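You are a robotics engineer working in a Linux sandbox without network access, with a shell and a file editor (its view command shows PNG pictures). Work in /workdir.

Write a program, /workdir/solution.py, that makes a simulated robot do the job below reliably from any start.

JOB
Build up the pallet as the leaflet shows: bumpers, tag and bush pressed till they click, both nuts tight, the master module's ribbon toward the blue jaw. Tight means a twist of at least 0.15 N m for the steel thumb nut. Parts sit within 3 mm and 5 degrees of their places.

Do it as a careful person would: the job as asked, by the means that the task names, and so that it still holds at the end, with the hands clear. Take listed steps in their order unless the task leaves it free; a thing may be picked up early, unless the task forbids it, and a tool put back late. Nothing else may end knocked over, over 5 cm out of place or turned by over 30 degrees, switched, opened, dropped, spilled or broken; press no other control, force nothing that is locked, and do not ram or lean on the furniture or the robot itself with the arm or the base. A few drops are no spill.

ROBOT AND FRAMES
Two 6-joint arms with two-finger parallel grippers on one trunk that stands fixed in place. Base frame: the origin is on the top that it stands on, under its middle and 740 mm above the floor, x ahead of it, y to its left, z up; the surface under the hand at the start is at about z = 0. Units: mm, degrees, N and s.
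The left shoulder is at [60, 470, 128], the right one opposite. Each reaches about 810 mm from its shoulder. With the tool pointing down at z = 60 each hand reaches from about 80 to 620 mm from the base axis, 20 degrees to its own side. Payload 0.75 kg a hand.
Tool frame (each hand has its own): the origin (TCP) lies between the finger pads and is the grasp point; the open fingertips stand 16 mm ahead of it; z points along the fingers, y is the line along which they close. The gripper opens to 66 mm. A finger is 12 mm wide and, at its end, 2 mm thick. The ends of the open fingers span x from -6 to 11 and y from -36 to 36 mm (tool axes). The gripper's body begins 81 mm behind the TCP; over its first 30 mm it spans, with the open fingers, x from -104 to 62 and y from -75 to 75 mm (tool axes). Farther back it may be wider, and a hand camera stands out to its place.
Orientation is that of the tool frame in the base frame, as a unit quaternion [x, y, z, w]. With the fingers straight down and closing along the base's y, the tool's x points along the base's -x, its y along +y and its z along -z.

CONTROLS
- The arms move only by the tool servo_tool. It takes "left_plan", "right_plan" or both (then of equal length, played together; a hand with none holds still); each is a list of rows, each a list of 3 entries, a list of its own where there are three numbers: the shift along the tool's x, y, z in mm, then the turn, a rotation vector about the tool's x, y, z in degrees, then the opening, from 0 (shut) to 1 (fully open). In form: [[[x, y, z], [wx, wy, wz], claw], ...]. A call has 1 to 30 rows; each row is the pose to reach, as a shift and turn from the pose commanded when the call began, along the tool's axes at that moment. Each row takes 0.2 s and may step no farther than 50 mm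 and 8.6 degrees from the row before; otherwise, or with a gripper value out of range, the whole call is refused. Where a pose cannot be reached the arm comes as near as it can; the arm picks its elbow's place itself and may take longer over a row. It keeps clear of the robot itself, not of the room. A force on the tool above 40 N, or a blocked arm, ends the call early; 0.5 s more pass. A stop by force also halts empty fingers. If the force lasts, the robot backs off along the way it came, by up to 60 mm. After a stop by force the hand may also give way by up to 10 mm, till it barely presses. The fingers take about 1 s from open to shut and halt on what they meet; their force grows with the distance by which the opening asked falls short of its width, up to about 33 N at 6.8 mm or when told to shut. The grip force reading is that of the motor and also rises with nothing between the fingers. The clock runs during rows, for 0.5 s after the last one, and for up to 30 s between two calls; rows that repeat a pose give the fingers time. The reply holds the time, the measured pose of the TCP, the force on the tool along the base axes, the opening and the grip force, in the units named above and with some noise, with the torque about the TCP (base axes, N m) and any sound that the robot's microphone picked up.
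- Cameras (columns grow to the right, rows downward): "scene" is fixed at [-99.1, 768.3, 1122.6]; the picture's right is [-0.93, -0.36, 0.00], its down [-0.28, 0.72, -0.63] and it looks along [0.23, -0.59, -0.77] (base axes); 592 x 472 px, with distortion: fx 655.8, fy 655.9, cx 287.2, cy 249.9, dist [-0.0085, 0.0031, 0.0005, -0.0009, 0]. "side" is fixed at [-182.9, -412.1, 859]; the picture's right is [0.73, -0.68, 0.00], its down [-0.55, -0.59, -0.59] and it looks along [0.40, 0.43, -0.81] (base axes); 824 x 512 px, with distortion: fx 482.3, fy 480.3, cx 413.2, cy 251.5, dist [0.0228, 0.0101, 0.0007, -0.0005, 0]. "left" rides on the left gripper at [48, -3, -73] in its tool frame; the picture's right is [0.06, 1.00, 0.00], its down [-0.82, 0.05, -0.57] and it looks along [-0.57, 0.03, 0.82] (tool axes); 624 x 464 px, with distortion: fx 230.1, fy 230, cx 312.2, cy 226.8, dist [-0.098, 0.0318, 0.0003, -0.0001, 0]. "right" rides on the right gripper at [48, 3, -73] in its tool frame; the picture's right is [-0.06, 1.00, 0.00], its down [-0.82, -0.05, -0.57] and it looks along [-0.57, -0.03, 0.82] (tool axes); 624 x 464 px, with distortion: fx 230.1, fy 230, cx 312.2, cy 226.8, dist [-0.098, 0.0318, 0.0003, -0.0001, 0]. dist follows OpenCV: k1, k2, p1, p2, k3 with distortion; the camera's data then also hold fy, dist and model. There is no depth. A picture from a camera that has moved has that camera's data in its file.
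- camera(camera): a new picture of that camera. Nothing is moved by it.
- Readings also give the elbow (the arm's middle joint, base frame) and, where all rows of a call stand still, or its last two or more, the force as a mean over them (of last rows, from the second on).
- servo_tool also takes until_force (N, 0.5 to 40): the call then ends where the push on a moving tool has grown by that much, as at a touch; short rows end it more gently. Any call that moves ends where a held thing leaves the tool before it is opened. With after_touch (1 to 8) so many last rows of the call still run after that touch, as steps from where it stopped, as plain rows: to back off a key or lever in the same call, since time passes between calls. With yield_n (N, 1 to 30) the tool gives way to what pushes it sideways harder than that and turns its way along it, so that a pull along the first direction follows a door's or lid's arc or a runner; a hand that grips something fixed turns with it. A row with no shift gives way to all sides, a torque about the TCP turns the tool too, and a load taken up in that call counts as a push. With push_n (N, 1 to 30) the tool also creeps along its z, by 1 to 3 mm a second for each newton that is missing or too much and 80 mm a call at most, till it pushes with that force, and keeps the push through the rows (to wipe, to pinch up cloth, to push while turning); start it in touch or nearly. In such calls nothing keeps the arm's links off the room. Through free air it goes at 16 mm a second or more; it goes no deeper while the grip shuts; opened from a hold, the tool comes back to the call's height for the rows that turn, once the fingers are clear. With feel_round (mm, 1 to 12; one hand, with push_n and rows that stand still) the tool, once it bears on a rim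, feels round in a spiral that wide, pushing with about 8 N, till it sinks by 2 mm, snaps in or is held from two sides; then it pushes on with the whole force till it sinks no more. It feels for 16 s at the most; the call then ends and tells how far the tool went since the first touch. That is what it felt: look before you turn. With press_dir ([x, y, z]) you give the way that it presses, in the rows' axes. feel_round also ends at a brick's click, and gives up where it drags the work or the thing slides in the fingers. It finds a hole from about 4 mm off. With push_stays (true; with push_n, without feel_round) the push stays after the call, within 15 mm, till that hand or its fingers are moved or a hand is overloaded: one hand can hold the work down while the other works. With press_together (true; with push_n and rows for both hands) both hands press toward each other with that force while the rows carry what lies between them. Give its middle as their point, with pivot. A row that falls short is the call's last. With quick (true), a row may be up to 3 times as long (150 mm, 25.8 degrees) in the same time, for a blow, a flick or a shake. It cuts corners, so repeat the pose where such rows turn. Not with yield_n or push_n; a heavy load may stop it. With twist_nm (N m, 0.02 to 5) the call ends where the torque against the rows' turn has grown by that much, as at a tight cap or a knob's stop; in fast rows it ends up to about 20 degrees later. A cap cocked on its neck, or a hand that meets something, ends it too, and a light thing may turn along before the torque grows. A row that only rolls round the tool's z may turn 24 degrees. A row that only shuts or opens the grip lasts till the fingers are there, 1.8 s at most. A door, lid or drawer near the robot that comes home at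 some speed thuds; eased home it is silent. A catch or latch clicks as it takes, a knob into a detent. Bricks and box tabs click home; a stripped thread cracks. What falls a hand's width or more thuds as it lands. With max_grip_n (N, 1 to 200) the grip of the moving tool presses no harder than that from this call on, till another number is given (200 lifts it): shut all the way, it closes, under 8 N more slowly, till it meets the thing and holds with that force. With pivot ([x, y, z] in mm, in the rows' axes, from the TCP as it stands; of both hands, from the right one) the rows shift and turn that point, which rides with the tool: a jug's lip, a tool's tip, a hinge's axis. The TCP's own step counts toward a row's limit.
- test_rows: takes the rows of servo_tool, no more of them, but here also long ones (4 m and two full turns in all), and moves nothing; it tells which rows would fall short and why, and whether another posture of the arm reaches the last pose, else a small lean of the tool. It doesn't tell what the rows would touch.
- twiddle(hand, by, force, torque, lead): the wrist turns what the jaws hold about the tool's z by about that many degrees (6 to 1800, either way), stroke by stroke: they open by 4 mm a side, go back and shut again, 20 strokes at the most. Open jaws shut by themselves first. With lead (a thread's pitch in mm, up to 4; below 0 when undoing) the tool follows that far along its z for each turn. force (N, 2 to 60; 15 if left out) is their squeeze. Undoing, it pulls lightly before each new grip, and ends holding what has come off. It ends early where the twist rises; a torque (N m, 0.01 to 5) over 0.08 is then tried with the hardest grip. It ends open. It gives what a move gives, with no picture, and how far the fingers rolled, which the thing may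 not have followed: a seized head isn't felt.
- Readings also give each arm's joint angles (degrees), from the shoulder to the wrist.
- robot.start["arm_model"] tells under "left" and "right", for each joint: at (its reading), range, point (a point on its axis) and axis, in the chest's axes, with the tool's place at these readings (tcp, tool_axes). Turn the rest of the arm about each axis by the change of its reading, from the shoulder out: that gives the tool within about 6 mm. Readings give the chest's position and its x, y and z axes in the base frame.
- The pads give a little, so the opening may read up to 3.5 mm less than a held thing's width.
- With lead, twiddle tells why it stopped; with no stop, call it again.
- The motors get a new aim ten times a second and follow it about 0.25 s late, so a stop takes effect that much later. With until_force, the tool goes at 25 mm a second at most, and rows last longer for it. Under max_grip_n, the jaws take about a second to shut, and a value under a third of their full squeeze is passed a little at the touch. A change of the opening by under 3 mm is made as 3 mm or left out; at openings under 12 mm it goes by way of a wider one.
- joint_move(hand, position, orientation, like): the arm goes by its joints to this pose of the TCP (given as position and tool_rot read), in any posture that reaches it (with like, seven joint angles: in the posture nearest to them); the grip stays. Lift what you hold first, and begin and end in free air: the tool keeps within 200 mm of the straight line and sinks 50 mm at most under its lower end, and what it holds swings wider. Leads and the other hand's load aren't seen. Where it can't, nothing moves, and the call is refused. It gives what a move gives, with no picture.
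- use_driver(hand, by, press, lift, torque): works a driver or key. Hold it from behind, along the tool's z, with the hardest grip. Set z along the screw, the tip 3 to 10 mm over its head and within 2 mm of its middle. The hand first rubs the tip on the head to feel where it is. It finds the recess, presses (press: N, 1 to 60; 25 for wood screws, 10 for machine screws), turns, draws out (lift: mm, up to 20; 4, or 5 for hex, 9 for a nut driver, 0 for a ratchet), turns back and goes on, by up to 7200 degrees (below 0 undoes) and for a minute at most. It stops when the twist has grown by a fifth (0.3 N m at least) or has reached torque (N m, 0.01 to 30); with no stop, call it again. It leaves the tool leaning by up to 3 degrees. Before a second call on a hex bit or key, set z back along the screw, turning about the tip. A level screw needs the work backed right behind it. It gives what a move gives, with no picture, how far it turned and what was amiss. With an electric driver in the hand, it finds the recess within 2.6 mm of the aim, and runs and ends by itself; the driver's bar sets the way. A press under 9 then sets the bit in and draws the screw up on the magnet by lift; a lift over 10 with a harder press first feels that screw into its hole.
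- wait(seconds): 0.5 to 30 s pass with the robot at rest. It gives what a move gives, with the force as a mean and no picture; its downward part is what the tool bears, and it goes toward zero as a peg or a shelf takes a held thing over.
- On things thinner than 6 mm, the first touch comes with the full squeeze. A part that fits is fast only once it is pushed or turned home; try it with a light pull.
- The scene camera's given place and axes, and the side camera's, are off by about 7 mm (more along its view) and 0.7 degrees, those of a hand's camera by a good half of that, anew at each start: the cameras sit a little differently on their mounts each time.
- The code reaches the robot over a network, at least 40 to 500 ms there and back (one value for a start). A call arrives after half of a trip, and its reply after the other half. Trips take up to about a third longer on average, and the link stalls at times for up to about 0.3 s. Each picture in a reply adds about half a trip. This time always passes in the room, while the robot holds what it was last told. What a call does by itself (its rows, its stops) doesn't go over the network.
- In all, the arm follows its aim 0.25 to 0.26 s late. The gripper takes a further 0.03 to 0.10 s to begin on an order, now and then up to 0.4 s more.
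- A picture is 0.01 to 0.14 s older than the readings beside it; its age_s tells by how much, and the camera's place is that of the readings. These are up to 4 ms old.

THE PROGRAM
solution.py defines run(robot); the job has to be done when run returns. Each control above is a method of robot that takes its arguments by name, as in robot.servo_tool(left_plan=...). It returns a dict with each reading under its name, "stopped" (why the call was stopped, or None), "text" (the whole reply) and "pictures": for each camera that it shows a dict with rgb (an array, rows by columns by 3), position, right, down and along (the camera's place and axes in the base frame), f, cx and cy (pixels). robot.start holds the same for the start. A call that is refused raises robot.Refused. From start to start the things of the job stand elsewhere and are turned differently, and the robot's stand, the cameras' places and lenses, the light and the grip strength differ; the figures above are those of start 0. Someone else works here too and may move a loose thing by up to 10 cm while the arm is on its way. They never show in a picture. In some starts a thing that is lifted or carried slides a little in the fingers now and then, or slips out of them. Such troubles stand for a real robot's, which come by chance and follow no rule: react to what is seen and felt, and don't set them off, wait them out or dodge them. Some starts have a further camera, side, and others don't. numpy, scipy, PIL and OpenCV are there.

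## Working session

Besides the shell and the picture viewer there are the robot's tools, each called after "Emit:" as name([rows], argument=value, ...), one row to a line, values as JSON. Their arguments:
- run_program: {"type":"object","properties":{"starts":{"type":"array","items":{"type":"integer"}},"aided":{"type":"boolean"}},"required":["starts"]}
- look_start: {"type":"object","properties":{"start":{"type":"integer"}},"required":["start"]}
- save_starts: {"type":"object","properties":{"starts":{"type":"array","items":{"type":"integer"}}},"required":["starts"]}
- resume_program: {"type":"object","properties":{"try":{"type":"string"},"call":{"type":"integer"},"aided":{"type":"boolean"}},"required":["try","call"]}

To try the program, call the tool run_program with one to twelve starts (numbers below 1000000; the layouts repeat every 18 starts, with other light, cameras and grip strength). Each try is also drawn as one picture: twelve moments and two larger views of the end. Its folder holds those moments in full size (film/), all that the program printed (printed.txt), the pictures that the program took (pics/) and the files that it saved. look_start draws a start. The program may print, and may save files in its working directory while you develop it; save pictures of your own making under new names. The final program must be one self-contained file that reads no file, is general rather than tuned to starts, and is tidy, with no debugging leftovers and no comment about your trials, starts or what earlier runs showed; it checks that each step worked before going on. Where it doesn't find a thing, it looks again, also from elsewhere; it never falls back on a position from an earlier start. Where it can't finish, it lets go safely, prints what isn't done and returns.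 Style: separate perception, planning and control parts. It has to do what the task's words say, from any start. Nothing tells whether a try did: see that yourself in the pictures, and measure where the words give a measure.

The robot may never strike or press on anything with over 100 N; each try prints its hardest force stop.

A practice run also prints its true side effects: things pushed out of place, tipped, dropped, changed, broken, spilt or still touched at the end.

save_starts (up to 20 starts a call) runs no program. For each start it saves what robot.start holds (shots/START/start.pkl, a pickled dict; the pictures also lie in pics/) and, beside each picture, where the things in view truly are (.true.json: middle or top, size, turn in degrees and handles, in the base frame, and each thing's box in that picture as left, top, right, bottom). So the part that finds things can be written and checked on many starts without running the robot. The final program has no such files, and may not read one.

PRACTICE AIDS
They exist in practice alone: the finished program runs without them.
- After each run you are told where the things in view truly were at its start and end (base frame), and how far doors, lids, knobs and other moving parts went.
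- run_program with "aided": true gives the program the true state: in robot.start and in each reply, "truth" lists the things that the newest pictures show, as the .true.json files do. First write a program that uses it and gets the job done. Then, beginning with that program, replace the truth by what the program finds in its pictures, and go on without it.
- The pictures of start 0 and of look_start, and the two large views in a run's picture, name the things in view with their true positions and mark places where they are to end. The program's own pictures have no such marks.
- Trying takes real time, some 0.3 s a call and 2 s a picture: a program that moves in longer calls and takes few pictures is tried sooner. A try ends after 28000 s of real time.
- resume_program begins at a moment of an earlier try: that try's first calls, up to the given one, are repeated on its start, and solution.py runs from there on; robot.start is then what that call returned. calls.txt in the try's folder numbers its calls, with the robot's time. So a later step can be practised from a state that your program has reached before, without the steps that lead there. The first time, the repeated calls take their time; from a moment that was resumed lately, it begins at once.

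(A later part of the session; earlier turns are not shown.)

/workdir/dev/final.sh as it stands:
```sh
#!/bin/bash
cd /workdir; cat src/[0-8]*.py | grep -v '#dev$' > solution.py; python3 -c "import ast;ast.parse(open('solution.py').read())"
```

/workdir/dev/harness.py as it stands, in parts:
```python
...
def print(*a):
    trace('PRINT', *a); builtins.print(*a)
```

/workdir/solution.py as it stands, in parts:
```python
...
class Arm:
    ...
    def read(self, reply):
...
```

```bash
cd /workdir; cut -c1-170 runs/064_start410021/trace.txt
```

```text
391 plate 0.93 220 [288.2 91.5 34.7] 50.58
391 ===== left (relay [110.0 104.0]) [294.7 90.5 31.6] 116.04
395 again nest plate 0.88 193 [-0.7 -0.9 0.5 0.2 -0.3 -0.0]
397 again nest plate 0.88 200 [0.0 0.4 -0.6 -0.0 -0.0 0.0]
398   low [0.9 0.0 1.5 0.1] 0.00 -8.17 
399   low [0.2 -0.6 0.6 0.1] -0.15 -6.93 
400   low [-0.2 -0.5 -0.2 0.0] 0.11 -6.47 
401 closed 22.90 [-0.2 -0.1 -0.0 -0.0 0.3 -0.1]
404 REPLY servo_tool {'stopped': 'stopped in row 8 (left hand): the held thing left the tool; the commanded pose is now the measured one', 'heard': 'thud'}
404 PRINT Trying again: the nest plate slipped out of the fingers
406 plate 0.96 249 [125.0 102.0 -0.5] 0.84
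406 ===== left nest plate at (0, 0) [124.9 102.0 -0.5] 11.11
409 again nest plate 0.92 257 [0.0 0.2 0.4 0.2 -0.9 0.0]
411 again nest plate 0.84 271 [-0.0 -0.5 0.2 -0.1 0.0 -0.1]
412   low [-2.6 0.4 0.8 0.5] 0.00 -4.09 
413   low [-0.5 1.0 -1.5 0.3] -0.38 -4.95 
414 closed 53.40 [-1.7 -0.5 1.6 -0.0 -0.6 -0.3]
417 held (0.90 0.90) 250 [-1.5 0.0 1.6 -0.1 0.6 -0.2]
420 still 0.92 0.90
420   low [-1.6 -0.7 6.7 -0.2] 0.00 -8.60 
421   low [-0.6 0.5 4.9 -0.2] 0.07 -9.76 
422   low [-0.2 0.8 4.1 -0.1] 2.80 -8.07 
423   low [-0.6 0.6 0.1 0.1] 0.46 -9.95 
423   low [-0.6 0.6 17.4 0.1] 0.46 -9.95 
424   low [0.1 0.9 14.7 0.1] 0.71 -9.89 
425   low [0.6 -0.9 14.2 -0.1] 7.66 -7.72 
426   low [0.6 -0.9 14.2 -0.1] 5.25 -8.54 
426   low [0.6 -0.9 14.2 -0.1] 5.25 -8.54 
427   low [0.6 -0.8 14.1 -0.1] 10.69 -6.64 
428   low [0.6 -0.9 14.1 -0.2] 8.75 -6.38 
429   low [0.7 -1.0 14.1 -0.1] 8.92 -5.25 
430   low [0.6 -1.0 14.1 -0.0] 10.70 -4.21 
431   low [0.6 -0.9 14.1 -0.0] 10.20 -4.06 
432   low [0.5 -0.9 14.1 -0.0] 8.71 -3.66 
433   low [0.5 -0.9 14.1 -0.0] 10.24 -2.51 
434   low [0.5 -0.9 14.1 0.0] 11.84 -2.14 
434 seated  plate [0.5 -0.9 8.1]
440 still 0.69 0.90
440 held (0.90 0.90) 249 [-1.6 0.0 1.7 0.0 1.2 -0.2]
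440   low [0.4 0.5 7.6 -0.1] 0.00 -7.22 
441   low [-0.4 0.5 3.9 -0.3] 0.29 -8.49 
442   low [-0.0 -0.4 2.0 -0.3] 0.56 -7.90 
443   low [-0.6 0.4 -2.2 0.2] 0.03 -9.61 
443   low [-0.6 0.4 15.1 0.2] 0.03 -9.61 
444   low [-0.5 0.0 12.7 0.1] -0.46 -9.02 
445   low [-0.2 0.0 10.4 -0.1] 1.01 -8.09 
446   low [0.1 -0.5 8.1 -0.1] 0.93 -7.86 
447   low [0.4 -0.4 6.3 -0.2] 3.68 -7.14 
448   low [0.4 -0.4 5.7 -0.1] 11.77 -6.55 
449   low [0.4 -0.4 5.7 -0.1] 8.96 -7.55 
449 seated  plate [0.4 -0.4 -0.3]
453 at seat ((0.96 219 [0.8 0.5 -0.6 0.2 0.1 -0.1]) (0.96 219 [0.8 0.6 -0.6 0.2 0.1 -0.1]))
453 TRUTH [0.6 0.2] (34.00 51.00) 0 -90.00
453 PRINT plate done True
454 PRINT done 10
```

View /workdir/runs/064_start410021/film.png

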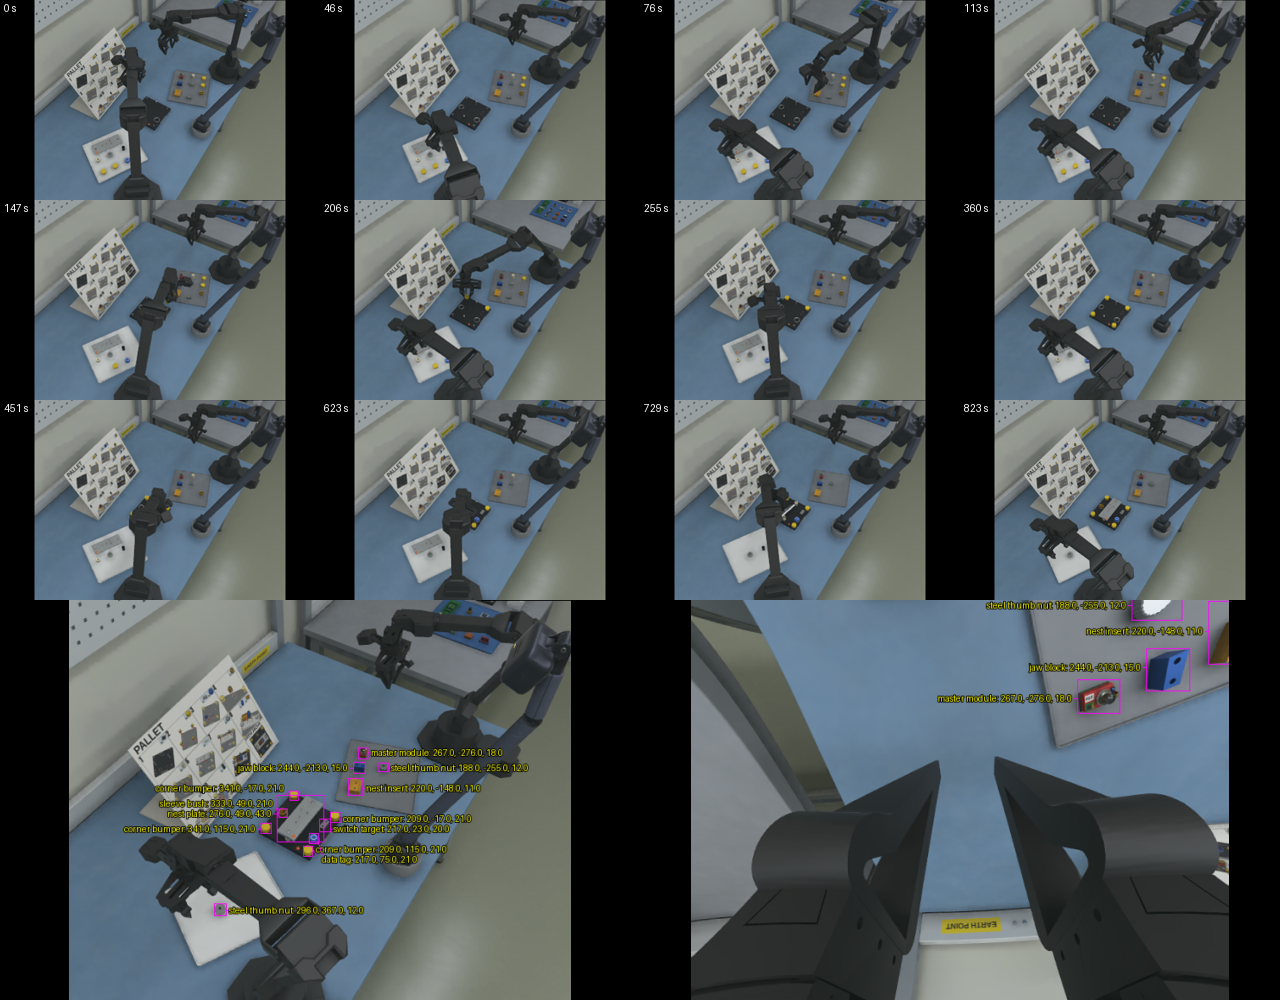

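```bash
cd /workdir; dev/final.sh; cp solution.py dev/final_065.py; md5sum solution.py; awk 'length>100' solution.py; grep -n "trace\|checkpoint\|#dev\|open(" solution.py; python3 -m pyflakes solution.py 2>&1 | head
```

```text
9c8cfdc1a6b1bade10ab15dbdc086e23  solution.py
python3.13: No module named pyflakes
```

Emit:
run_program(starts=[520000,520001,520002,520003,520004,520005,520006,520007,520008,520009,520010,520011])

```text
start 520000: the program ran to its end; ended at 1220 s after 782 calls; force stops 0; side effects: none; picture: runs/065_start520000/film.png
truly, at the start (base frame, mm): switch target middle [286.0, -202.0, 10.0], turned -2.0 degrees; spacer pillar middle [216.0, 290.0, 14.0], turned -115.0 degrees; spacer pillar middle [282.0, -367.0, 14.0], turned -92.0 degrees; nest plate middle [244.0, 200.0, 13.0], turned -115.0 degrees; nest insert middle [352.0, -218.0, 11.0], turned -92.0 degrees; jaw block middle [351.0, -288.0, 15.0], turned -92.0 degrees; master module middle [349.0, -355.0, 18.0], turned 88.0 degrees; lens sleeve middle [161.0, 172.0, 16.0], turned -115.0 degrees; corner bumper middle [157.0, 317.0, 11.0], turned -115.0 degrees; corner bumper middle [217.0, -365.0, 11.0], turned -92.0 degrees; corner bumper middle [132.0, 265.0, 11.0], turned -115.0 degrees; corner bumper middle [218.0, -307.0, 11.0], turned -92.0 degrees; steel thumb nut middle [191.0, 236.0, 12.0], turned -115.0 degrees; steel thumb nut middle [283.0, -307.0, 12.0], turned -92.0 degrees; data tag middle [106.0, 208.0, 11.0], turned -115.0 degrees; sleeve bush middle [220.0, -245.0, 11.0], turned -92.0 degrees
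truly, at the end (base frame, mm): switch target middle [166.0, -77.0, 20.0], turned -90.0 degrees; spacer pillar middle [224.0, -110.0, 24.0], turned -86.0 degrees; spacer pillar middle [224.0, 6.0, 24.0], turned -92.0 degrees; nest plate middle [224.0, -52.0, 42.0], turned -90.0 degrees; nest insert middle [225.0, -39.0, 49.0], turned -90.0 degrees; jaw block middle [224.0, -70.0, 52.0], turned -90.0 degrees; master module middle [225.0, -39.0, 66.0], turned -90.0 degrees; lens sleeve middle [282.0, -51.0, 29.0], turned -115.0 degrees; corner bumper middle [158.0, 14.0, 21.0], turned -26.0 degrees; corner bumper middle [290.0, -117.0, 21.0], turned -122.0 degrees; corner bumper middle [290.0, 15.0, 21.0], turned -115.0 degrees; corner bumper middle [158.0, -118.0, 21.0], turned -61.0 degrees; steel thumb nut middle [224.0, -109.0, 49.0], turned -92.0 degrees; steel thumb nut middle [224.0, 7.0, 49.0], turned -116.0 degrees; data tag middle [166.0, -26.0, 21.0], turned -115.0 degrees; sleeve bush middle [282.0, -51.0, 21.0], turned -92.0 degrees
Trying again: the spacer pillar isn't where it was seen
The pallet is built up.

start 520001: the program ran to its end; ended at 1234 s after 807 calls; force stops 0; side effects: none; picture: runs/065_start520001/film.png
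truly, at the start (base frame, mm): switch target middle [152.0, -156.0, 10.0], turned 20.0 degrees; spacer pillar middle [324.0, 420.0, 14.0], turned -118.0 degrees; spacer pillar middle [208.0, -311.0, 14.0], turned -70.0 degrees; nest plate middle [346.0, 328.0, 13.0], turned -118.0 degrees; nest insert middle [220.0, -148.0, 11.0], turned -70.0 degrees; jaw block middle [244.0, -213.0, 15.0], turned -70.0 degrees; master module middle [267.0, -276.0, 18.0], turned 110.0 degrees; lens sleeve middle [262.0, 305.0, 16.0], turned -118.0 degrees; corner bumper middle [267.0, 451.0, 11.0], turned -118.0 degrees; corner bumper middle [147.0, -334.0, 11.0], turned -70.0 degrees; corner bumper middle [239.0, 400.0, 11.0], turned -118.0 degrees; corner bumper middle [128.0, -279.0, 11.0], turned -70.0 degrees; steel thumb nut middle [296.0, 367.0, 12.0], turned -118.0 degrees; steel thumb nut middle [188.0, -255.0, 12.0], turned -70.0 degrees; data tag middle [210.0, 345.0, 11.0], turned -118.0 degrees; sleeve bush middle [106.0, -221.0, 11.0], turned -70.0 degrees
truly, at the end (base frame, mm): switch target middle [212.0, 30.0, 20.0], turned 91.0 degrees; spacer pillar middle [269.0, 114.0, 24.0], turned -117.0 degrees; spacer pillar middle [270.0, -1.0, 24.0], turned -69.0 degrees; nest plate middle [270.0, 57.0, 42.0], turned -89.0 degrees; nest insert middle [269.0, 69.0, 49.0], turned -89.0 degrees; jaw block middle [271.0, 38.0, 52.0], turned -88.0 degrees; master module middle [269.0, 70.0, 66.0], turned -89.0 degrees; lens sleeve middle [328.0, 57.0, 29.0], turned -115.0 degrees; corner bumper middle [205.0, -11.0, 21.0], turned -118.0 degrees; corner bumper middle [203.0, 121.0, 21.0], turned 156.0 degrees; corner bumper middle [335.0, 124.0, 21.0], turned -118.0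 degrees; corner bumper middle [337.0, -8.0, 21.0], turned -69.0 degrees; steel thumb nut middle [269.0, 115.0, 49.0], turned -135.0 degrees; steel thumb nut middle [271.0, -1.0, 49.0], turned -92.0 degrees; data tag middle [211.0, 81.0, 21.0], turned 153.0 degrees; sleeve bush middle [328.0, 58.0, 21.0], turned 7.0 degrees
Trying again: the steel thumb nut slipped out of the fingers
The pallet is built up.

start 520002: the program ran to its end; ended at 1253 s after 715 calls; force stops 0; side effects: none; picture: runs/065_start520002/film.png
truly, at the start (base frame, mm): switch target middle [201.0, -188.0, 10.0], turned 17.0 degrees; spacer pillar middle [269.0, 376.0, 14.0], turned -70.0 degrees; spacer pillar middle [249.0, -346.0, 14.0], turned -73.0 degrees; nest plate middle [352.0, 331.0, 13.0], turned -70.0 degrees; nest insert middle [269.0, -183.0, 11.0], turned -73.0 degrees; jaw block middle [290.0, -249.0, 15.0], turned -73.0 degrees; master module middle [310.0, -313.0, 18.0], turned 107.0 degrees; lens sleeve middle [313.0, 254.0, 16.0], turned -70.0 degrees; corner bumper middle [208.0, 354.0, 11.0], turned -70.0 degrees; corner bumper middle [187.0, -365.0, 11.0], turned -73.0 degrees; corner bumper middle [228.0, 299.0, 11.0], turned -70.0 degrees; corner bumper middle [170.0, -309.0, 11.0], turned -73.0 degrees; steel thumb nut middle [289.0, 320.0, 12.0], turned -70.0 degrees; steel thumb nut middle [232.0, -288.0, 12.0], turned -73.0 degrees; data tag middle [249.0, 241.0, 11.0], turned -70.0 degrees; sleeve bush middle [152.0, -250.0, 11.0], turned -73.0 degrees
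truly, at the end (base frame, mm): switch target middle [214.0, -26.0, 20.0], turned 91.0 degrees; spacer pillar middle [271.0, 59.0, 24.0], turned -72.0 degrees; spacer pillar middle [272.0, -57.0, 24.0], turned -74.0 degrees; nest plate middle [272.0, 1.0, 42.0], turned -89.0 degrees; nest insert middle [272.0, 13.0, 49.0], turned -89.0 degrees; jaw block middle [272.0, -18.0, 52.0], turned -89.0 degrees; master module middle [272.0, 14.0, 66.0], turned -89.0 degrees; lens sleeve middle [329.0, 1.0, 29.0], turned -71.0 degrees; corner bumper middle [337.0, 68.0, 21.0], turned -25.0 degrees; corner bumper middle [338.0, -64.0, 21.0], turned -148.0 degrees; corner bumper middle [205.0, 66.0, 21.0], turned -103.0 degrees; corner bumper middle [206.0, -66.0, 21.0], turned -60.0 degrees; steel thumb nut middle [271.0, 59.0, 49.0], turned -96.0 degrees; steel thumb nut middle [272.0, -57.0, 49.0], turned -96.0 degrees; data tag middle [213.0, 26.0, 21.0], turned -85.0 degrees; sleeve bush middle [329.0, 1.0, 21.0], turned -73.0 degrees
Trying again: the corner bumper isn't where it was seen
Trying again: the steel thumb nut slipped out of the fingers
The pallet is built up.

start 520003: the program ran to its end; ended at 1586 s after 828 calls; force stops 0; side effects: none; picture: runs/065_start520003/film.png
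truly, at the start (base frame, mm): switch target middle [217.0, -113.0, 10.0], turned 13.0 degrees; spacer pillar middle [289.0, 414.0, 14.0], turned -92.0 degrees; spacer pillar middle [253.0, -274.0, 14.0], turned -77.0 degrees; nest plate middle [350.0, 342.0, 13.0], turned -92.0 degrees; nest insert middle [286.0, -113.0, 11.0], turned -77.0 degrees; jaw block middle [301.0, -182.0, 15.0], turned -77.0 degrees; master module middle [316.0, -247.0, 18.0], turned 103.0 degrees; lens sleeve middle [285.0, 284.0, 16.0], turned -92.0 degrees; corner bumper middle [224.0, 416.0, 11.0], turned -92.0 degrees; corner bumper middle [190.0, -288.0, 11.0], turned -77.0 degrees; corner bumper middle [222.0, 358.0, 11.0], turned -92.0 degrees; corner bumper middle [177.0, -232.0, 11.0], turned -77.0 degrees; steel thumb nut middle [287.0, 354.0, 12.0], turned -92.0 degrees; steel thumb nut middle [240.0, -216.0, 12.0], turned -77.0 degrees; data tag middle [220.0, 296.0, 11.0], turned -92.0 degrees; sleeve bush middle [164.0, -171.0, 11.0], turned -77.0 degrees
truly, at the end (base frame, mm): switch target middle [216.0, 77.0, 20.0], turned 90.0 degrees; spacer pillar middle [273.0, 161.0, 24.0], turned -92.0 degrees; spacer pillar middle [273.0, 45.0, 24.0], turned -78.0 degrees; nest plate middle [274.0, 103.0, 42.0], turned -90.0 degrees; nest insert middle [274.0, 114.0, 49.0], turned -90.0 degrees; jaw block middle [274.0, 83.0, 52.0], turned -90.0 degrees; master module middle [273.0, 114.0, 66.0], turned -90.0 degrees; lens sleeve middle [332.0, 103.0, 29.0], turned -92.0 degrees; corner bumper middle [208.0, 37.0, 21.0], turned 178.0 degrees; corner bumper middle [340.0, 37.0, 21.0], turned -78.0 degrees; corner bumper middle [339.0, 169.0, 21.0], turned -62.0 degrees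; corner bumper middle [207.0, 169.0, 21.0], turned -45.0 degrees; steel thumb nut middle [273.0, 161.0, 49.0], turned -117.0 degrees; steel thumb nut middle [274.0, 45.0, 49.0], turned -113.0 degrees; data tag middle [216.0, 129.0, 21.0], turned -107.0 degrees; sleeve bush middle [332.0, 103.0, 21.0], turned -135.0 degrees
Trying again: the corner bumper isn't where it was seen
Trying again: the sleeve bush at (0, 58) doesn't click
The pallet is built up.

start 520004: the program ran to its end; ended at 1258 s after 796 calls; force stops 0; side effects: none; picture: runs/065_start520004/film.png
truly, at the start (base frame, mm): switch target middle [249.0, -205.0, 10.0], turned 6.0 degrees; spacer pillar middle [165.0, 294.0, 14.0], turned -68.0 degrees; spacer pillar middle [267.0, -369.0, 14.0], turned -84.0 degrees; nest plate middle [250.0, 253.0, 13.0], turned -68.0 degrees; nest insert middle [317.0, -213.0, 11.0], turned -84.0 degrees; jaw block middle [325.0, -282.0, 15.0], turned -84.0 degrees; master module middle [333.0, -349.0, 18.0], turned 96.0 degrees; lens sleeve middle [214.0, 174.0, 16.0], turned -68.0 degrees; corner bumper middle [105.0, 270.0, 11.0], turned -68.0 degrees; corner bumper middle [203.0, -377.0, 11.0], turned -84.0 degrees; corner bumper middle [127.0, 216.0, 11.0], turned -68.0 degrees; corner bumper middle [196.0, -319.0, 11.0], turned -84.0 degrees; steel thumb nut middle [188.0, 239.0, 12.0], turned -68.0 degrees; steel thumb nut middle [261.0, -310.0, 12.0], turned -84.0 degrees; data tag middle [150.0, 159.0, 11.0], turned -68.0 degrees; sleeve bush middle [189.0, -257.0, 11.0], turned -84.0 degrees
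truly, at the end (base frame, mm): switch target middle [165.0, -79.0, 20.0], turned 90.0 degrees; spacer pillar middle [223.0, -111.0, 24.0], turned 124.0 degrees; spacer pillar middle [224.0, 5.0, 24.0], turned -81.0 degrees; nest plate middle [224.0, -53.0, 42.0], turned -90.0 degrees; nest insert middle [224.0, -40.0, 49.0], turned -91.0 degrees; jaw block middle [224.0, -72.0, 52.0], turned -90.0 degrees; master module middle [224.0, -41.0, 66.0], turned -91.0 degrees; lens sleeve middle [282.0, -53.0, 29.0], turned -70.0 degrees; corner bumper middle [158.0, 14.0, 21.0], turned -69.0 degrees; corner bumper middle [289.0, -120.0, 21.0], turned -129.0 degrees; corner bumper middle [290.0, 12.0, 21.0], turned -68.0 degrees; corner bumper middle [157.0, -118.0, 21.0], turned -54.0 degrees; steel thumb nut middle [223.0, -111.0, 49.0], turned 21.0 degrees; steel thumb nut middle [224.0, 5.0, 49.0], turned -93.0 degrees; data tag middle [166.0, -26.0, 21.0], turned -70.0 degrees; sleeve bush middle [281.0, -53.0, 21.0], turned -79.0 degrees
The pallet is built up.

start 520005: the program ran to its end; ended at 1199 s after 803 calls; force stops 0; side effects: none; picture: runs/065_start520005/film.png
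truly, at the start (base frame, mm): switch target middle [239.0, -94.0, 10.0], turned 7.0 degrees; spacer pillar middle [331.0, 481.0, 14.0], turned -102.0 degrees; spacer pillar middle [257.0, -258.0, 14.0], turned -83.0 degrees; nest plate middle [379.0, 400.0, 13.0], turned -102.0 degrees; nest insert middle [307.0, -101.0, 11.0], turned -83.0 degrees; jaw block middle [315.0, -171.0, 15.0], turned -83.0 degrees; master module middle [323.0, -238.0, 18.0], turned 97.0 degrees; lens sleeve middle [305.0, 354.0, 16.0], turned -102.0 degrees; corner bumper middle [268.0, 494.0, 11.0], turned -102.0 degrees; corner bumper middle [193.0, -266.0, 11.0], turned -83.0 degrees; corner bumper middle [256.0, 437.0, 11.0], turned -102.0 degrees; corner bumper middle [186.0, -208.0, 11.0], turned -83.0 degrees; steel thumb nut middle [319.0, 422.0, 12.0], turned -102.0 degrees; steel thumb nut middle [251.0, -199.0, 12.0], turned -83.0 degrees; data tag middle [244.0, 377.0, 11.0], turned -102.0 degrees; sleeve bush middle [179.0, -146.0, 11.0], turned -83.0 degrees
truly, at the end (base frame, mm): switch target middle [215.0, 78.0, 20.0], turned 91.0 degrees; spacer pillar middle [271.0, 162.0, 24.0], turned -102.0 degrees; spacer pillar middle [273.0, 46.0, 24.0], turned -84.0 degrees; nest plate middle [273.0, 104.0, 42.0], turned -89.0 degrees; nest insert middle [273.0, 115.0, 49.0], turned -89.0 degrees; jaw block middle [274.0, 84.0, 52.0], turned -89.0 degrees; master module middle [273.0, 115.0, 66.0], turned -89.0 degrees; lens sleeve middle [330.0, 105.0, 29.0], turned -102.0 degrees; corner bumper middle [205.0, 169.0, 21.0], turned -101.0 degrees; corner bumper middle [340.0, 39.0, 21.0], turned -83.0 degrees; corner bumper middle [208.0, 37.0, 21.0], turned -131.0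 degrees; corner bumper middle [337.0, 171.0, 21.0], turned 8.0 degrees; steel thumb nut middle [271.0, 162.0, 49.0], turned -123.0 degrees; steel thumb nut middle [273.0, 46.0, 49.0], turned -106.0 degrees; sleeve bush middle [330.0, 105.0, 21.0], turned -73.0 degrees; white kit tray middle [319.0, 397.0, 4.0], turned -102.0 degrees
The pallet is built up.

start 520006: the program ran to its end; ended at 1265 s after 763 calls; force stops 0; side effects: none; picture: runs/065_start520006/film.png
truly, at the start (base frame, mm): switch target middle [256.0, -320.0, 10.0], turned 8.0 degrees; spacer pillar middle [211.0, 241.0, 14.0], turned -102.0 degrees; spacer pillar middle [280.0, -483.0, 14.0], turned -82.0 degrees; nest plate middle [258.0, 159.0, 13.0], turned -102.0 degrees; nest insert middle [324.0, -325.0, 11.0], turned -82.0 degrees; jaw block middle [334.0, -394.0, 15.0], turned -82.0 degrees; master module middle [344.0, -460.0, 18.0], turned 98.0 degrees; lens sleeve middle [184.0, 114.0, 16.0], turned -102.0 degrees; corner bumper middle [148.0, 255.0, 11.0], turned -102.0 degrees; corner bumper middle [215.0, -492.0, 11.0], turned -82.0 degrees; corner bumper middle [135.0, 198.0, 11.0], turned -102.0 degrees; corner bumper middle [207.0, -435.0, 11.0], turned -82.0 degrees; steel thumb nut middle [198.0, 183.0, 12.0], turned -102.0 degrees; steel thumb nut middle [271.0, -424.0, 12.0], turned -82.0 degrees; data tag middle [122.0, 138.0, 11.0], turned -102.0 degrees; sleeve bush middle [198.0, -374.0, 11.0], turned -82.0 degrees
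truly, at the end (base frame, mm): switch target middle [215.0, -131.0, 20.0], turned 91.0 degrees; spacer pillar middle [271.0, -47.0, 24.0], turned -101.0 degrees; spacer pillar middle [273.0, -162.0, 24.0], turned -78.0 degrees; nest plate middle [273.0, -105.0, 42.0], turned -89.0 degrees; nest insert middle [272.0, -93.0, 49.0], turned -90.0 degrees; jaw block middle [273.0, -124.0, 52.0], turned -89.0 degrees; master module middle [272.0, -93.0, 66.0], turned -89.0 degrees; lens sleeve middle [329.0, -104.0, 29.0], turned -116.0 degrees; corner bumper middle [205.0, -40.0, 21.0], turned -117.0 degrees; corner bumper middle [337.0, -38.0, 21.0], turned -35.0 degrees; corner bumper middle [207.0, -172.0, 21.0], turned 170.0 degrees; corner bumper middle [339.0, -170.0, 21.0], turned -155.0 degrees; steel thumb nut middle [271.0, -47.0, 49.0], turned -122.0 degrees; steel thumb nut middle [273.0, -163.0, 49.0], turned -105.0 degrees; data tag middle [214.0, -80.0, 21.0], turned -101.0 degrees; sleeve bush middle [330.0, -104.0, 21.0], turned -96.0 degrees
The pallet is built up.

start 520007: the program ran to its end; ended at 1068 s after 709 calls; force stops 0; side effects: none; picture: runs/065_start520007/film.png
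truly, at the start (base frame, mm): switch target middle [260.0, -208.0, 10.0], turned 23.0 degrees; spacer pillar middle [267.0, 385.0, 14.0], turned -92.0 degrees; spacer pillar middle [324.0, -360.0, 14.0], turned -67.0 degrees; nest plate middle [327.0, 312.0, 13.0], turned -92.0 degrees; nest insert middle [328.0, -196.0, 11.0], turned -67.0 degrees; jaw block middle [355.0, -261.0, 15.0], turned -67.0 degrees; master module middle [381.0, -322.0, 18.0], turned 113.0 degrees; lens sleeve middle [262.0, 255.0, 16.0], turned -92.0 degrees; corner bumper middle [202.0, 387.0, 11.0], turned -92.0 degrees; corner bumper middle [264.0, -386.0, 11.0], turned -67.0 degrees; corner bumper middle [200.0, 329.0, 11.0], turned -92.0 degrees; corner bumper middle [242.0, -332.0, 11.0], turned -67.0 degrees; steel thumb nut middle [265.0, 325.0, 12.0], turned -92.0 degrees; steel thumb nut middle [301.0, -305.0, 12.0], turned -67.0 degrees; data tag middle [197.0, 267.0, 11.0], turned -92.0 degrees; sleeve bush middle [218.0, -275.0, 11.0], turned -67.0 degrees
truly, at the end (base frame, mm): switch target middle [213.0, -27.0, 20.0], turned 91.0 degrees; spacer pillar middle [269.0, 58.0, 24.0], turned -92.0 degrees; spacer pillar middle [271.0, -57.0, 24.0], turned -68.0 degrees; nest plate middle [270.0, 1.0, 42.0], turned -89.0 degrees; nest insert middle [270.0, 14.0, 49.0], turned -89.0 degrees; jaw block middle [271.0, -18.0, 52.0], turned -89.0 degrees; master module middle [270.0, 14.0, 66.0], turned -89.0 degrees; lens sleeve middle [327.0, 2.0, 29.0], turned -91.0 degrees; corner bumper middle [335.0, 68.0, 21.0], turned -31.0 degrees; corner bumper middle [205.0, -67.0, 21.0], turned -100.0 degrees; corner bumper middle [203.0, 65.0, 21.0], turned 179.0 degrees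; corner bumper middle [337.0, -64.0, 21.0], turned -66.0 degrees; steel thumb nut middle [269.0, 59.0, 49.0], turned -121.0 degrees; steel thumb nut middle [271.0, -57.0, 49.0], turned -89.0 degrees; data tag middle [211.0, 26.0, 21.0], turned -106.0 degrees; sleeve bush middle [328.0, 2.0, 21.0], turned -71.0 degrees
Trying again: the corner bumper isn't where it was seen
The pallet is built up.

start 520008: the program ran to its end; ended at 1171 s after 819 calls; force stops 0; side effects: none; picture: runs/065_start520008/film.png
truly, at the start (base frame, mm): switch target middle [244.0, -126.0, 10.0], turned 25.0 degrees; spacer pillar middle [267.0, 459.0, 14.0], turned -90.0 degrees; spacer pillar middle [313.0, -276.0, 14.0], turned -65.0 degrees; nest plate middle [331.0, 390.0, 13.0], turned -90.0 degrees; nest insert middle [311.0, -112.0, 11.0], turned -65.0 degrees; jaw block middle [340.0, -176.0, 15.0], turned -65.0 degrees; master module middle [368.0, -237.0, 18.0], turned 115.0 degrees; lens sleeve middle [268.0, 329.0, 16.0], turned -90.0 degrees; corner bumper middle [202.0, 459.0, 11.0], turned -90.0 degrees; corner bumper middle [254.0, -303.0, 11.0], turned -65.0 degrees; corner bumper middle [203.0, 401.0, 11.0], turned -90.0 degrees; corner bumper middle [230.0, -251.0, 11.0], turned -65.0 degrees; steel thumb nut middle [268.0, 399.0, 12.0], turned -90.0 degrees; steel thumb nut middle [288.0, -222.0, 12.0], turned -65.0 degrees; data tag middle [203.0, 339.0, 11.0], turned -90.0 degrees; sleeve bush middle [204.0, -194.0, 11.0], turned -65.0 degrees
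truly, at the end (base frame, mm): switch target middle [215.0, 79.0, 20.0], turned 90.0 degrees; spacer pillar middle [272.0, 163.0, 24.0], turned -89.0 degrees; spacer pillar middle [272.0, 47.0, 24.0], turned -64.0 degrees; nest plate middle [273.0, 105.0, 42.0], turned -90.0 degrees; nest insert middle [273.0, 117.0, 49.0], turned -90.0 degrees; jaw block middle [273.0, 85.0, 52.0], turned -90.0 degrees; master module middle [273.0, 116.0, 66.0], turned -90.0 degrees; lens sleeve middle [330.0, 105.0, 29.0], turned -91.0 degrees; corner bumper middle [338.0, 171.0, 21.0], turned -30.0 degrees; corner bumper middle [207.0, 39.0, 21.0], turned -95.0 degrees; corner bumper middle [339.0, 39.0, 21.0], turned -89.0 degrees; corner bumper middle [206.0, 171.0, 21.0], turned -49.0 degrees; steel thumb nut middle [272.0, 163.0, 49.0], turned -109.0 degrees; steel thumb nut middle [273.0, 47.0, 49.0], turned -87.0 degrees; data tag middle [214.0, 131.0, 21.0], turned -120.0 degrees; sleeve bush middle [330.0, 105.0, 21.0], turned -51.0 degrees
The pallet is built up.

start 520009: the program ran to its end; ended at 1334 s after 825 calls; force stops 0; side effects: none; picture: runs/065_start520009/film.png
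truly, at the start (base frame, mm): switch target middle [243.0, -143.0, 10.0], turned -3.0 degrees; spacer pillar middle [311.0, 384.0, 14.0], turned -90.0 degrees; spacer pillar middle [235.0, -308.0, 14.0], turned -93.0 degrees; nest plate middle [374.0, 314.0, 13.0], turned -90.0 degrees; nest insert middle [309.0, -161.0, 11.0], turned -93.0 degrees; jaw block middle [306.0, -231.0, 15.0], turned -93.0 degrees; master module middle [303.0, -298.0, 18.0], turned 87.0 degrees; lens sleeve middle [311.0, 254.0, 16.0], turned -90.0 degrees; corner bumper middle [246.0, 384.0, 11.0], turned -90.0 degrees; corner bumper middle [170.0, -304.0, 11.0], turned -93.0 degrees; corner bumper middle [246.0, 326.0, 11.0], turned -90.0 degrees; corner bumper middle [173.0, -246.0, 11.0], turned -93.0 degrees; steel thumb nut middle [311.0, 324.0, 12.0], turned -90.0 degrees; steel thumb nut middle [238.0, -248.0, 12.0], turned -93.0 degrees; data tag middle [246.0, 264.0, 11.0], turned -90.0 degrees; sleeve bush middle [176.0, -184.0, 11.0], turned -93.0 degrees
truly, at the end (base frame, mm): switch target middle [215.0, 28.0, 20.0], turned -89.0 degrees; spacer pillar middle [272.0, 112.0, 24.0], turned -89.0 degrees; spacer pillar middle [273.0, -3.0, 24.0], turned -92.0 degrees; nest plate middle [272.0, 54.0, 42.0], turned -89.0 degrees; nest insert middle [272.0, 67.0, 49.0], turned -89.0 degrees; jaw block middle [273.0, 35.0, 52.0], turned -89.0 degrees; master module middle [272.0, 67.0, 66.0], turned -89.0 degrees; lens sleeve middle [331.0, 55.0, 29.0], turned -91.0 degrees; corner bumper middle [207.0, -13.0, 21.0], turned -89.0 degrees; corner bumper middle [339.0, -11.0, 21.0], turned -123.0 degrees; corner bumper middle [337.0, 121.0, 21.0], turned -89.0 degrees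; corner bumper middle [205.0, 119.0, 21.0], turned -153.0 degrees; steel thumb nut middle [271.0, 112.0, 49.0], turned -116.0 degrees; steel thumb nut middle [273.0, -4.0, 49.0], turned -115.0 degrees; data tag middle [214.0, 80.0, 21.0], turned -104.0 degrees; sleeve bush middle [330.0, 55.0, 21.0], turned -151.0 degrees
The pallet is built up.

start 520010: the program ran to its end; ended at 1486 s after 847 calls; force stops 0; side effects: none; picture: runs/065_start520010/film.png
truly, at the start (base frame, mm): switch target middle [195.0, -124.0, 10.0], turned 23.0 degrees; spacer pillar middle [268.0, 474.0, 14.0], turned -91.0 degrees; spacer pillar middle [260.0, -275.0, 14.0], turned -67.0 degrees; nest plate middle [330.0, 403.0, 13.0], turned -91.0 degrees; nest insert middle [262.0, -111.0, 11.0], turned -67.0 degrees; jaw block middle [290.0, -175.0, 15.0], turned -67.0 degrees; master module middle [316.0, -237.0, 18.0], turned 113.0 degrees; lens sleeve middle [266.0, 344.0, 16.0], turned -91.0 degrees; corner bumper middle [203.0, 475.0, 11.0], turned -91.0 degrees; corner bumper middle [200.0, -301.0, 11.0], turned -67.0 degrees; corner bumper middle [202.0, 417.0, 11.0], turned -91.0 degrees; corner bumper middle [177.0, -248.0, 11.0], turned -67.0 degrees; steel thumb nut middle [267.0, 414.0, 12.0], turned -91.0 degrees; steel thumb nut middle [236.0, -220.0, 12.0], turned -67.0 degrees; data tag middle [201.0, 355.0, 11.0], turned -91.0 degrees; sleeve bush middle [153.0, -191.0, 11.0], turned -67.0 degrees
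truly, at the end (base frame, mm): switch target middle [215.0, 85.0, 20.0], turned 90.0 degrees; spacer pillar middle [273.0, 167.0, 24.0], turned -91.0 degrees; spacer pillar middle [272.0, 52.0, 24.0], turned -67.0 degrees; nest plate middle [273.0, 110.0, 42.0], turned -90.0 degrees; nest insert middle [274.0, 121.0, 49.0], turned -90.0 degrees; jaw block middle [273.0, 90.0, 52.0], turned -90.0 degrees; master module middle [273.0, 122.0, 66.0], turned -90.0 degrees; lens sleeve middle [331.0, 109.0, 29.0], turned -92.0 degrees; corner bumper middle [339.0, 176.0, 21.0], turned -31.0 degrees; corner bumper middle [206.0, 44.0, 21.0], turned -36.0 degrees; corner bumper middle [338.0, 44.0, 21.0], turned -122.0 degrees; corner bumper middle [207.0, 176.0, 21.0], turned -69.0 degrees; steel thumb nut middle [273.0, 168.0, 49.0], turned -116.0 degrees; steel thumb nut middle [272.0, 52.0, 49.0], turned -87.0 degrees; data tag middle [215.0, 137.0, 21.0], turned 136.0 degrees; sleeve bush middle [331.0, 110.0, 21.0], turned -45.0 degrees
Trying again: the sleeve bush at (0, 58) doesn't click
The pallet is built up.

start 520011: the program ran to its end; ended at 989 s after 690 calls; force stops 0; side effects: none; picture: runs/065_start520011/film.png
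truly, at the start (base frame, mm): switch target middle [279.0, -217.0, 10.0], turned 2.0 degrees; spacer pillar middle [298.0, 333.0, 14.0], turned -110.0 degrees; spacer pillar middle [285.0, -382.0, 14.0], turned -88.0 degrees; nest plate middle [333.0, 246.0, 13.0], turned -110.0 degrees; nest insert middle [347.0, -229.0, 11.0], turned -88.0 degrees; jaw block middle [349.0, -299.0, 15.0], turned -88.0 degrees; master module middle [351.0, -366.0, 18.0], turned 92.0 degrees; lens sleeve middle [253.0, 211.0, 16.0], turned -110.0 degrees; corner bumper middle [236.0, 355.0, 11.0], turned -110.0 degrees; corner bumper middle [220.0, -384.0, 11.0], turned -88.0 degrees; corner bumper middle [217.0, 301.0, 11.0], turned -110.0 degrees; corner bumper middle [218.0, -326.0, 11.0], turned -88.0 degrees; steel thumb nut middle [277.0, 277.0, 12.0], turned -110.0 degrees; steel thumb nut middle [283.0, -322.0, 12.0], turned -88.0 degrees; data tag middle [195.0, 243.0, 11.0], turned -110.0 degrees; sleeve bush middle [216.0, -264.0, 11.0], turned -88.0 degrees
truly, at the end (base frame, mm): switch target middle [213.0, -24.0, 20.0], turned 90.0 degrees; spacer pillar middle [271.0, 60.0, 24.0], turned -109.0 degrees; spacer pillar middle [271.0, -56.0, 24.0], turned -87.0 degrees; nest plate middle [271.0, 2.0, 42.0], turned -90.0 degrees; nest insert middle [272.0, 15.0, 49.0], turned -90.0 degrees; jaw block middle [271.0, -17.0, 52.0], turned -90.0 degrees; master module middle [272.0, 15.0, 66.0], turned -90.0 degrees; lens sleeve middle [329.0, 1.0, 29.0], turned -108.0 degrees; corner bumper middle [337.0, 68.0, 21.0], turned -110.0 degrees; corner bumper middle [337.0, -64.0, 21.0], turned -117.0 degrees; corner bumper middle [205.0, 68.0, 21.0], turned -124.0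 degrees; corner bumper middle [205.0, -64.0, 21.0], turned -57.0 degrees; steel thumb nut middle [271.0, 60.0, 49.0], turned -136.0 degrees; steel thumb nut middle [271.0, -56.0, 49.0], turned -111.0 degrees; data tag middle [213.0, 28.0, 21.0], turned -109.0 degrees; sleeve bush middle [329.0, 2.0, 21.0], turned -75.0 degrees
Trying again: the sleeve bush isn't where it was seen
The pallet is built up.
```

View /workdir/runs/065_start520005/film.png

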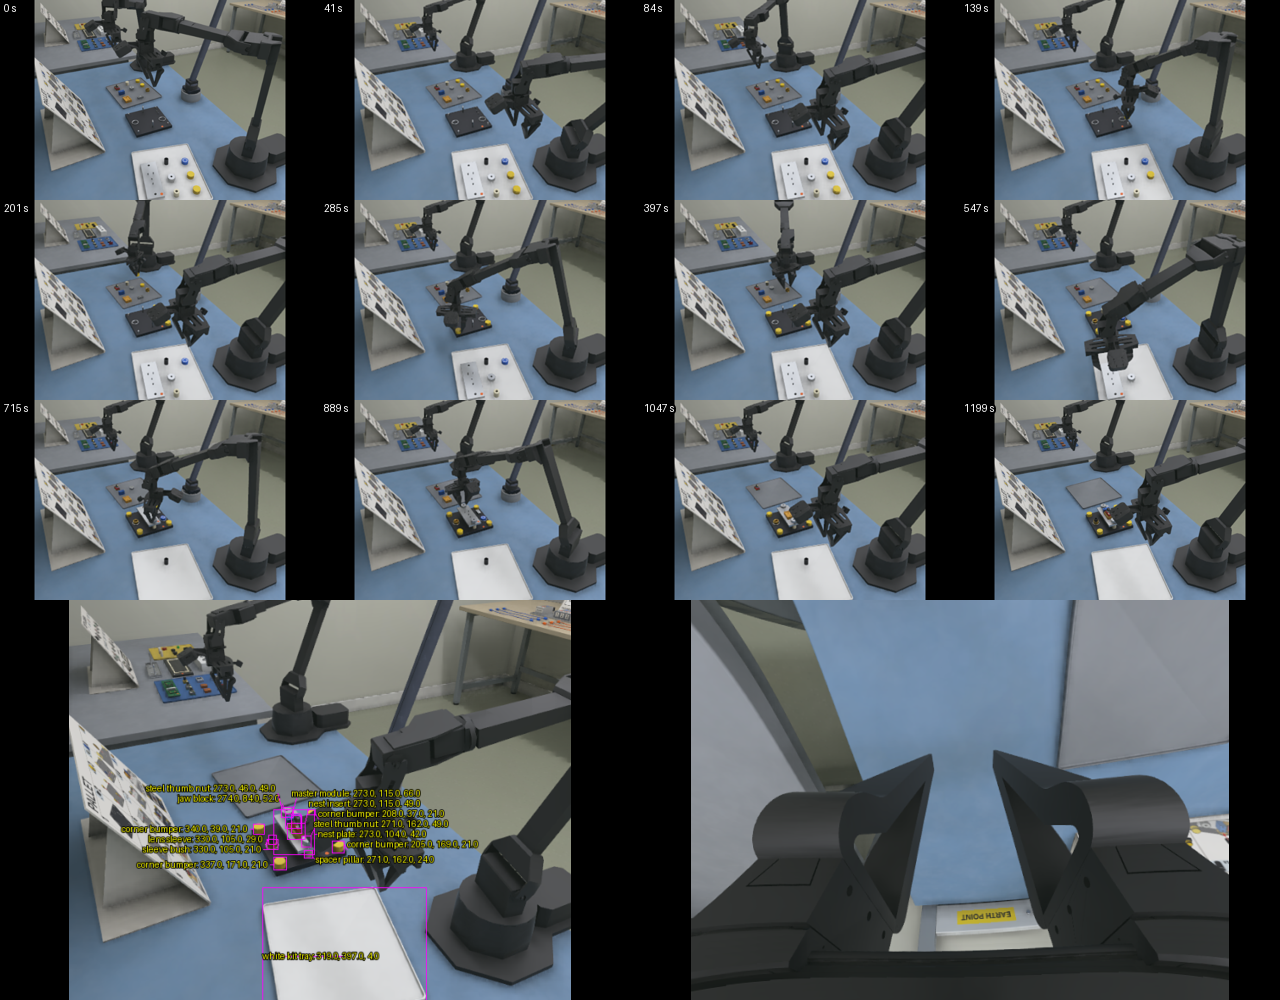

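```bash
cd /workdir; ls runs/065_start520005/pics/*.png | tail -4; ls runs/065_start520005/film
```

```text
runs/065_start520005/pics/837_left.png
runs/065_start520005/pics/844_left.png
runs/065_start520005/pics/847_left.png
runs/065_start520005/pics/859_left.png
00_0s.png
01_41s.png
02_84s.png
03_139s.png
04_201s.png
05_285s.png
06_397s.png
07_547s.png
08_715s.png
09_889s.png
10_1047s.png
11_1199s.png
```

```bash
cd /workdir; python3 - <<'EOF'
import cv2,numpy as np
a=[cv2.imread(f'runs/065_start520005/pics/{n}_left.png') for n in (844,859)]
cv2.imwrite('/tmp/v.png',np.hstack(a))
EOF
```

```text
(no output)
```

View /tmp/v.png

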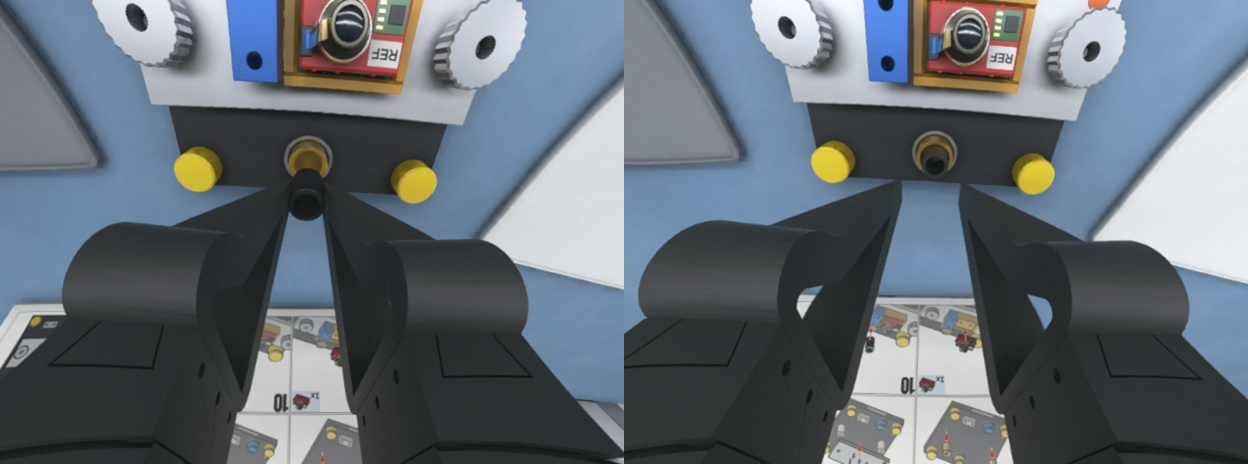

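```bash
cd /workdir; python3 - <<'EOF'
import cv2,numpy as np,glob,os
fs=sorted(glob.glob('runs/065_start520005/pics/*.png'),key=lambda f:int(os.path.basename(f).split('_')[0]))[-14:-5]
print([os.path.basename(f) for f in fs])
a=[cv2.resize(cv2.imread(f),(468,348)) for f in fs]
cv2.imwrite('/tmp/v.png',np.vstack([np.hstack(a[i:i+3]) for i in (0,3,6)]))
EOF
```

```text
['775_left.png', '778_right.png', '780_right.png', '790_right.png', '805_left.png', '807_left.png', '815_left.png', '818_left.png', '832_left.png']
```

View /tmp/v.png

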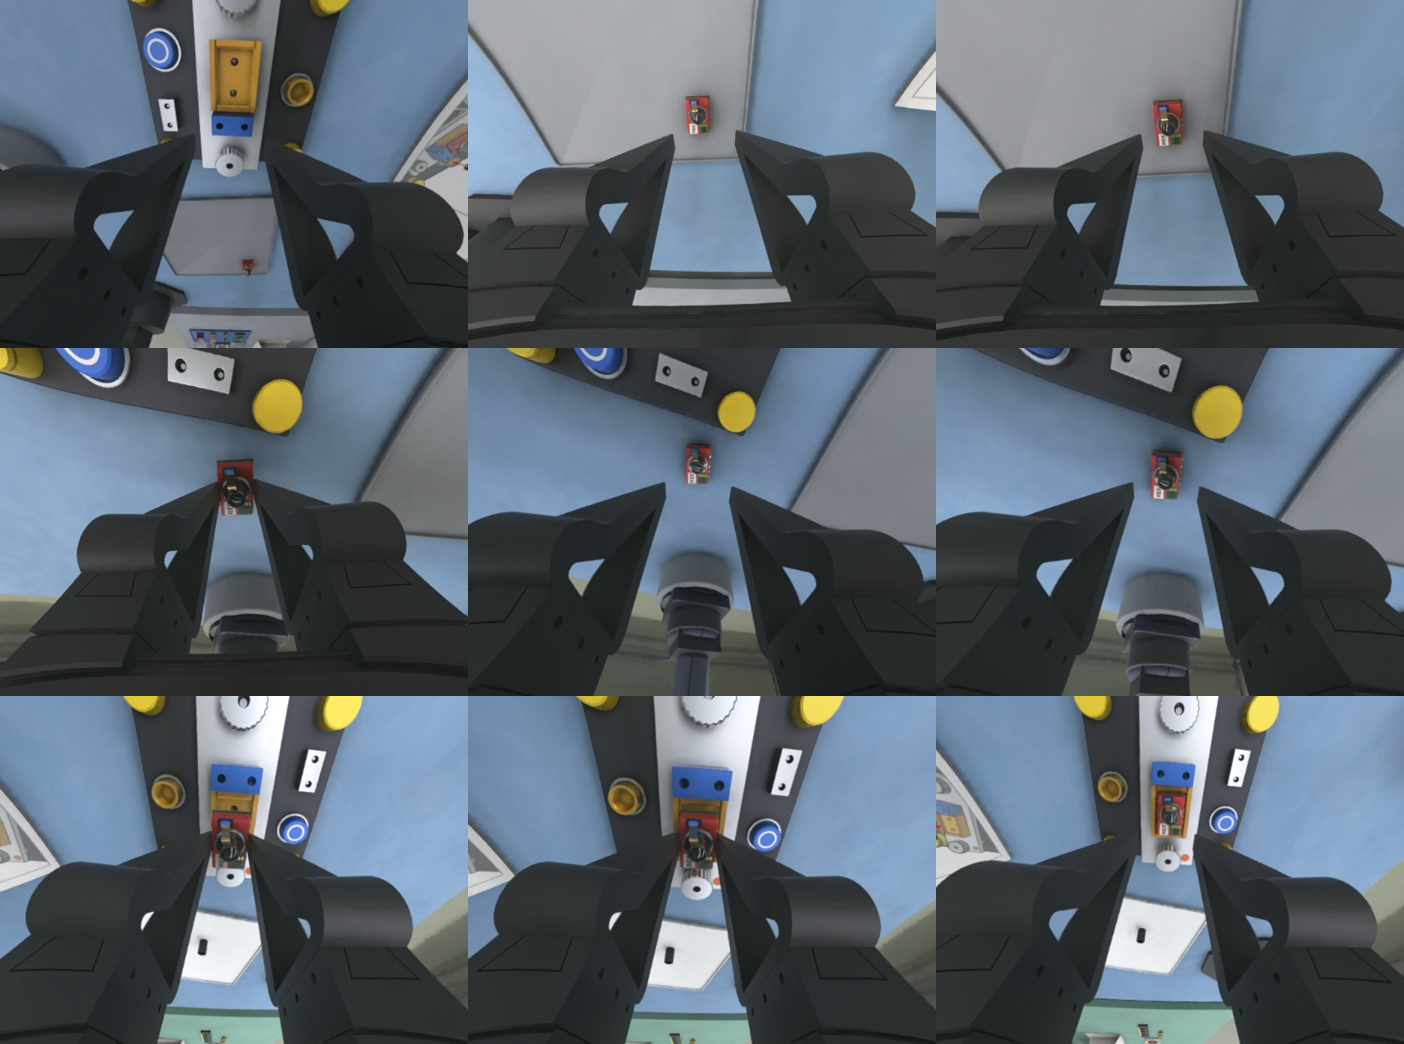

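```bash
cd /workdir; cmp solution.py runs/065_start520000/solution.py && echo same as tested; wc -l solution.py; grep -n "^import\|^from" solution.py; grep -n -i "truth\|trial\|pickle\|imread\|imwrite\|open(\|start [0-9]\|debug\|TODO" solution.py; grep -n "print(" solution.py; python3 - <<'EOF'
import ast,re
s=open('/workdir/solution.py').read(); t=ast.parse(s)
names=[n.name for n in ast.walk(t) if isinstance(n,(ast.FunctionDef,ast.ClassDef))]
print('unused:',[n for n in set(names) if not n.startswith('__') and len(re.findall(r'\b'+n+r'\b',s))<2])
EOF
cat runs/065_start*/printed.txt | sort | uniq -c
```

```text
same as tested
2563 solution.py
11:import copy
12:import itertools
14:import cv2
15:import numpy as np
16:from scipy.spatial import ConvexHull
17:from scipy.spatial.transform import Rotation
2537:                    print("Trying again:", trouble)
2550:                print("While withdrawing:", trouble)
2559:        print("Giving up:", reason)
2563:    print("Not done: " + ", ".join(left) if left else "The pallet is built up.")
unused: []
     12 The pallet is built up.
      3 Trying again: the corner bumper isn't where it was seen
      2 Trying again: the sleeve bush at (0, 58) doesn't click
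      1 Trying again: the sleeve bush isn't where it was seen
      1 Trying again: the spacer pillar isn't where it was seen
      2 Trying again: the steel thumb nut slipped out of the fingers
```

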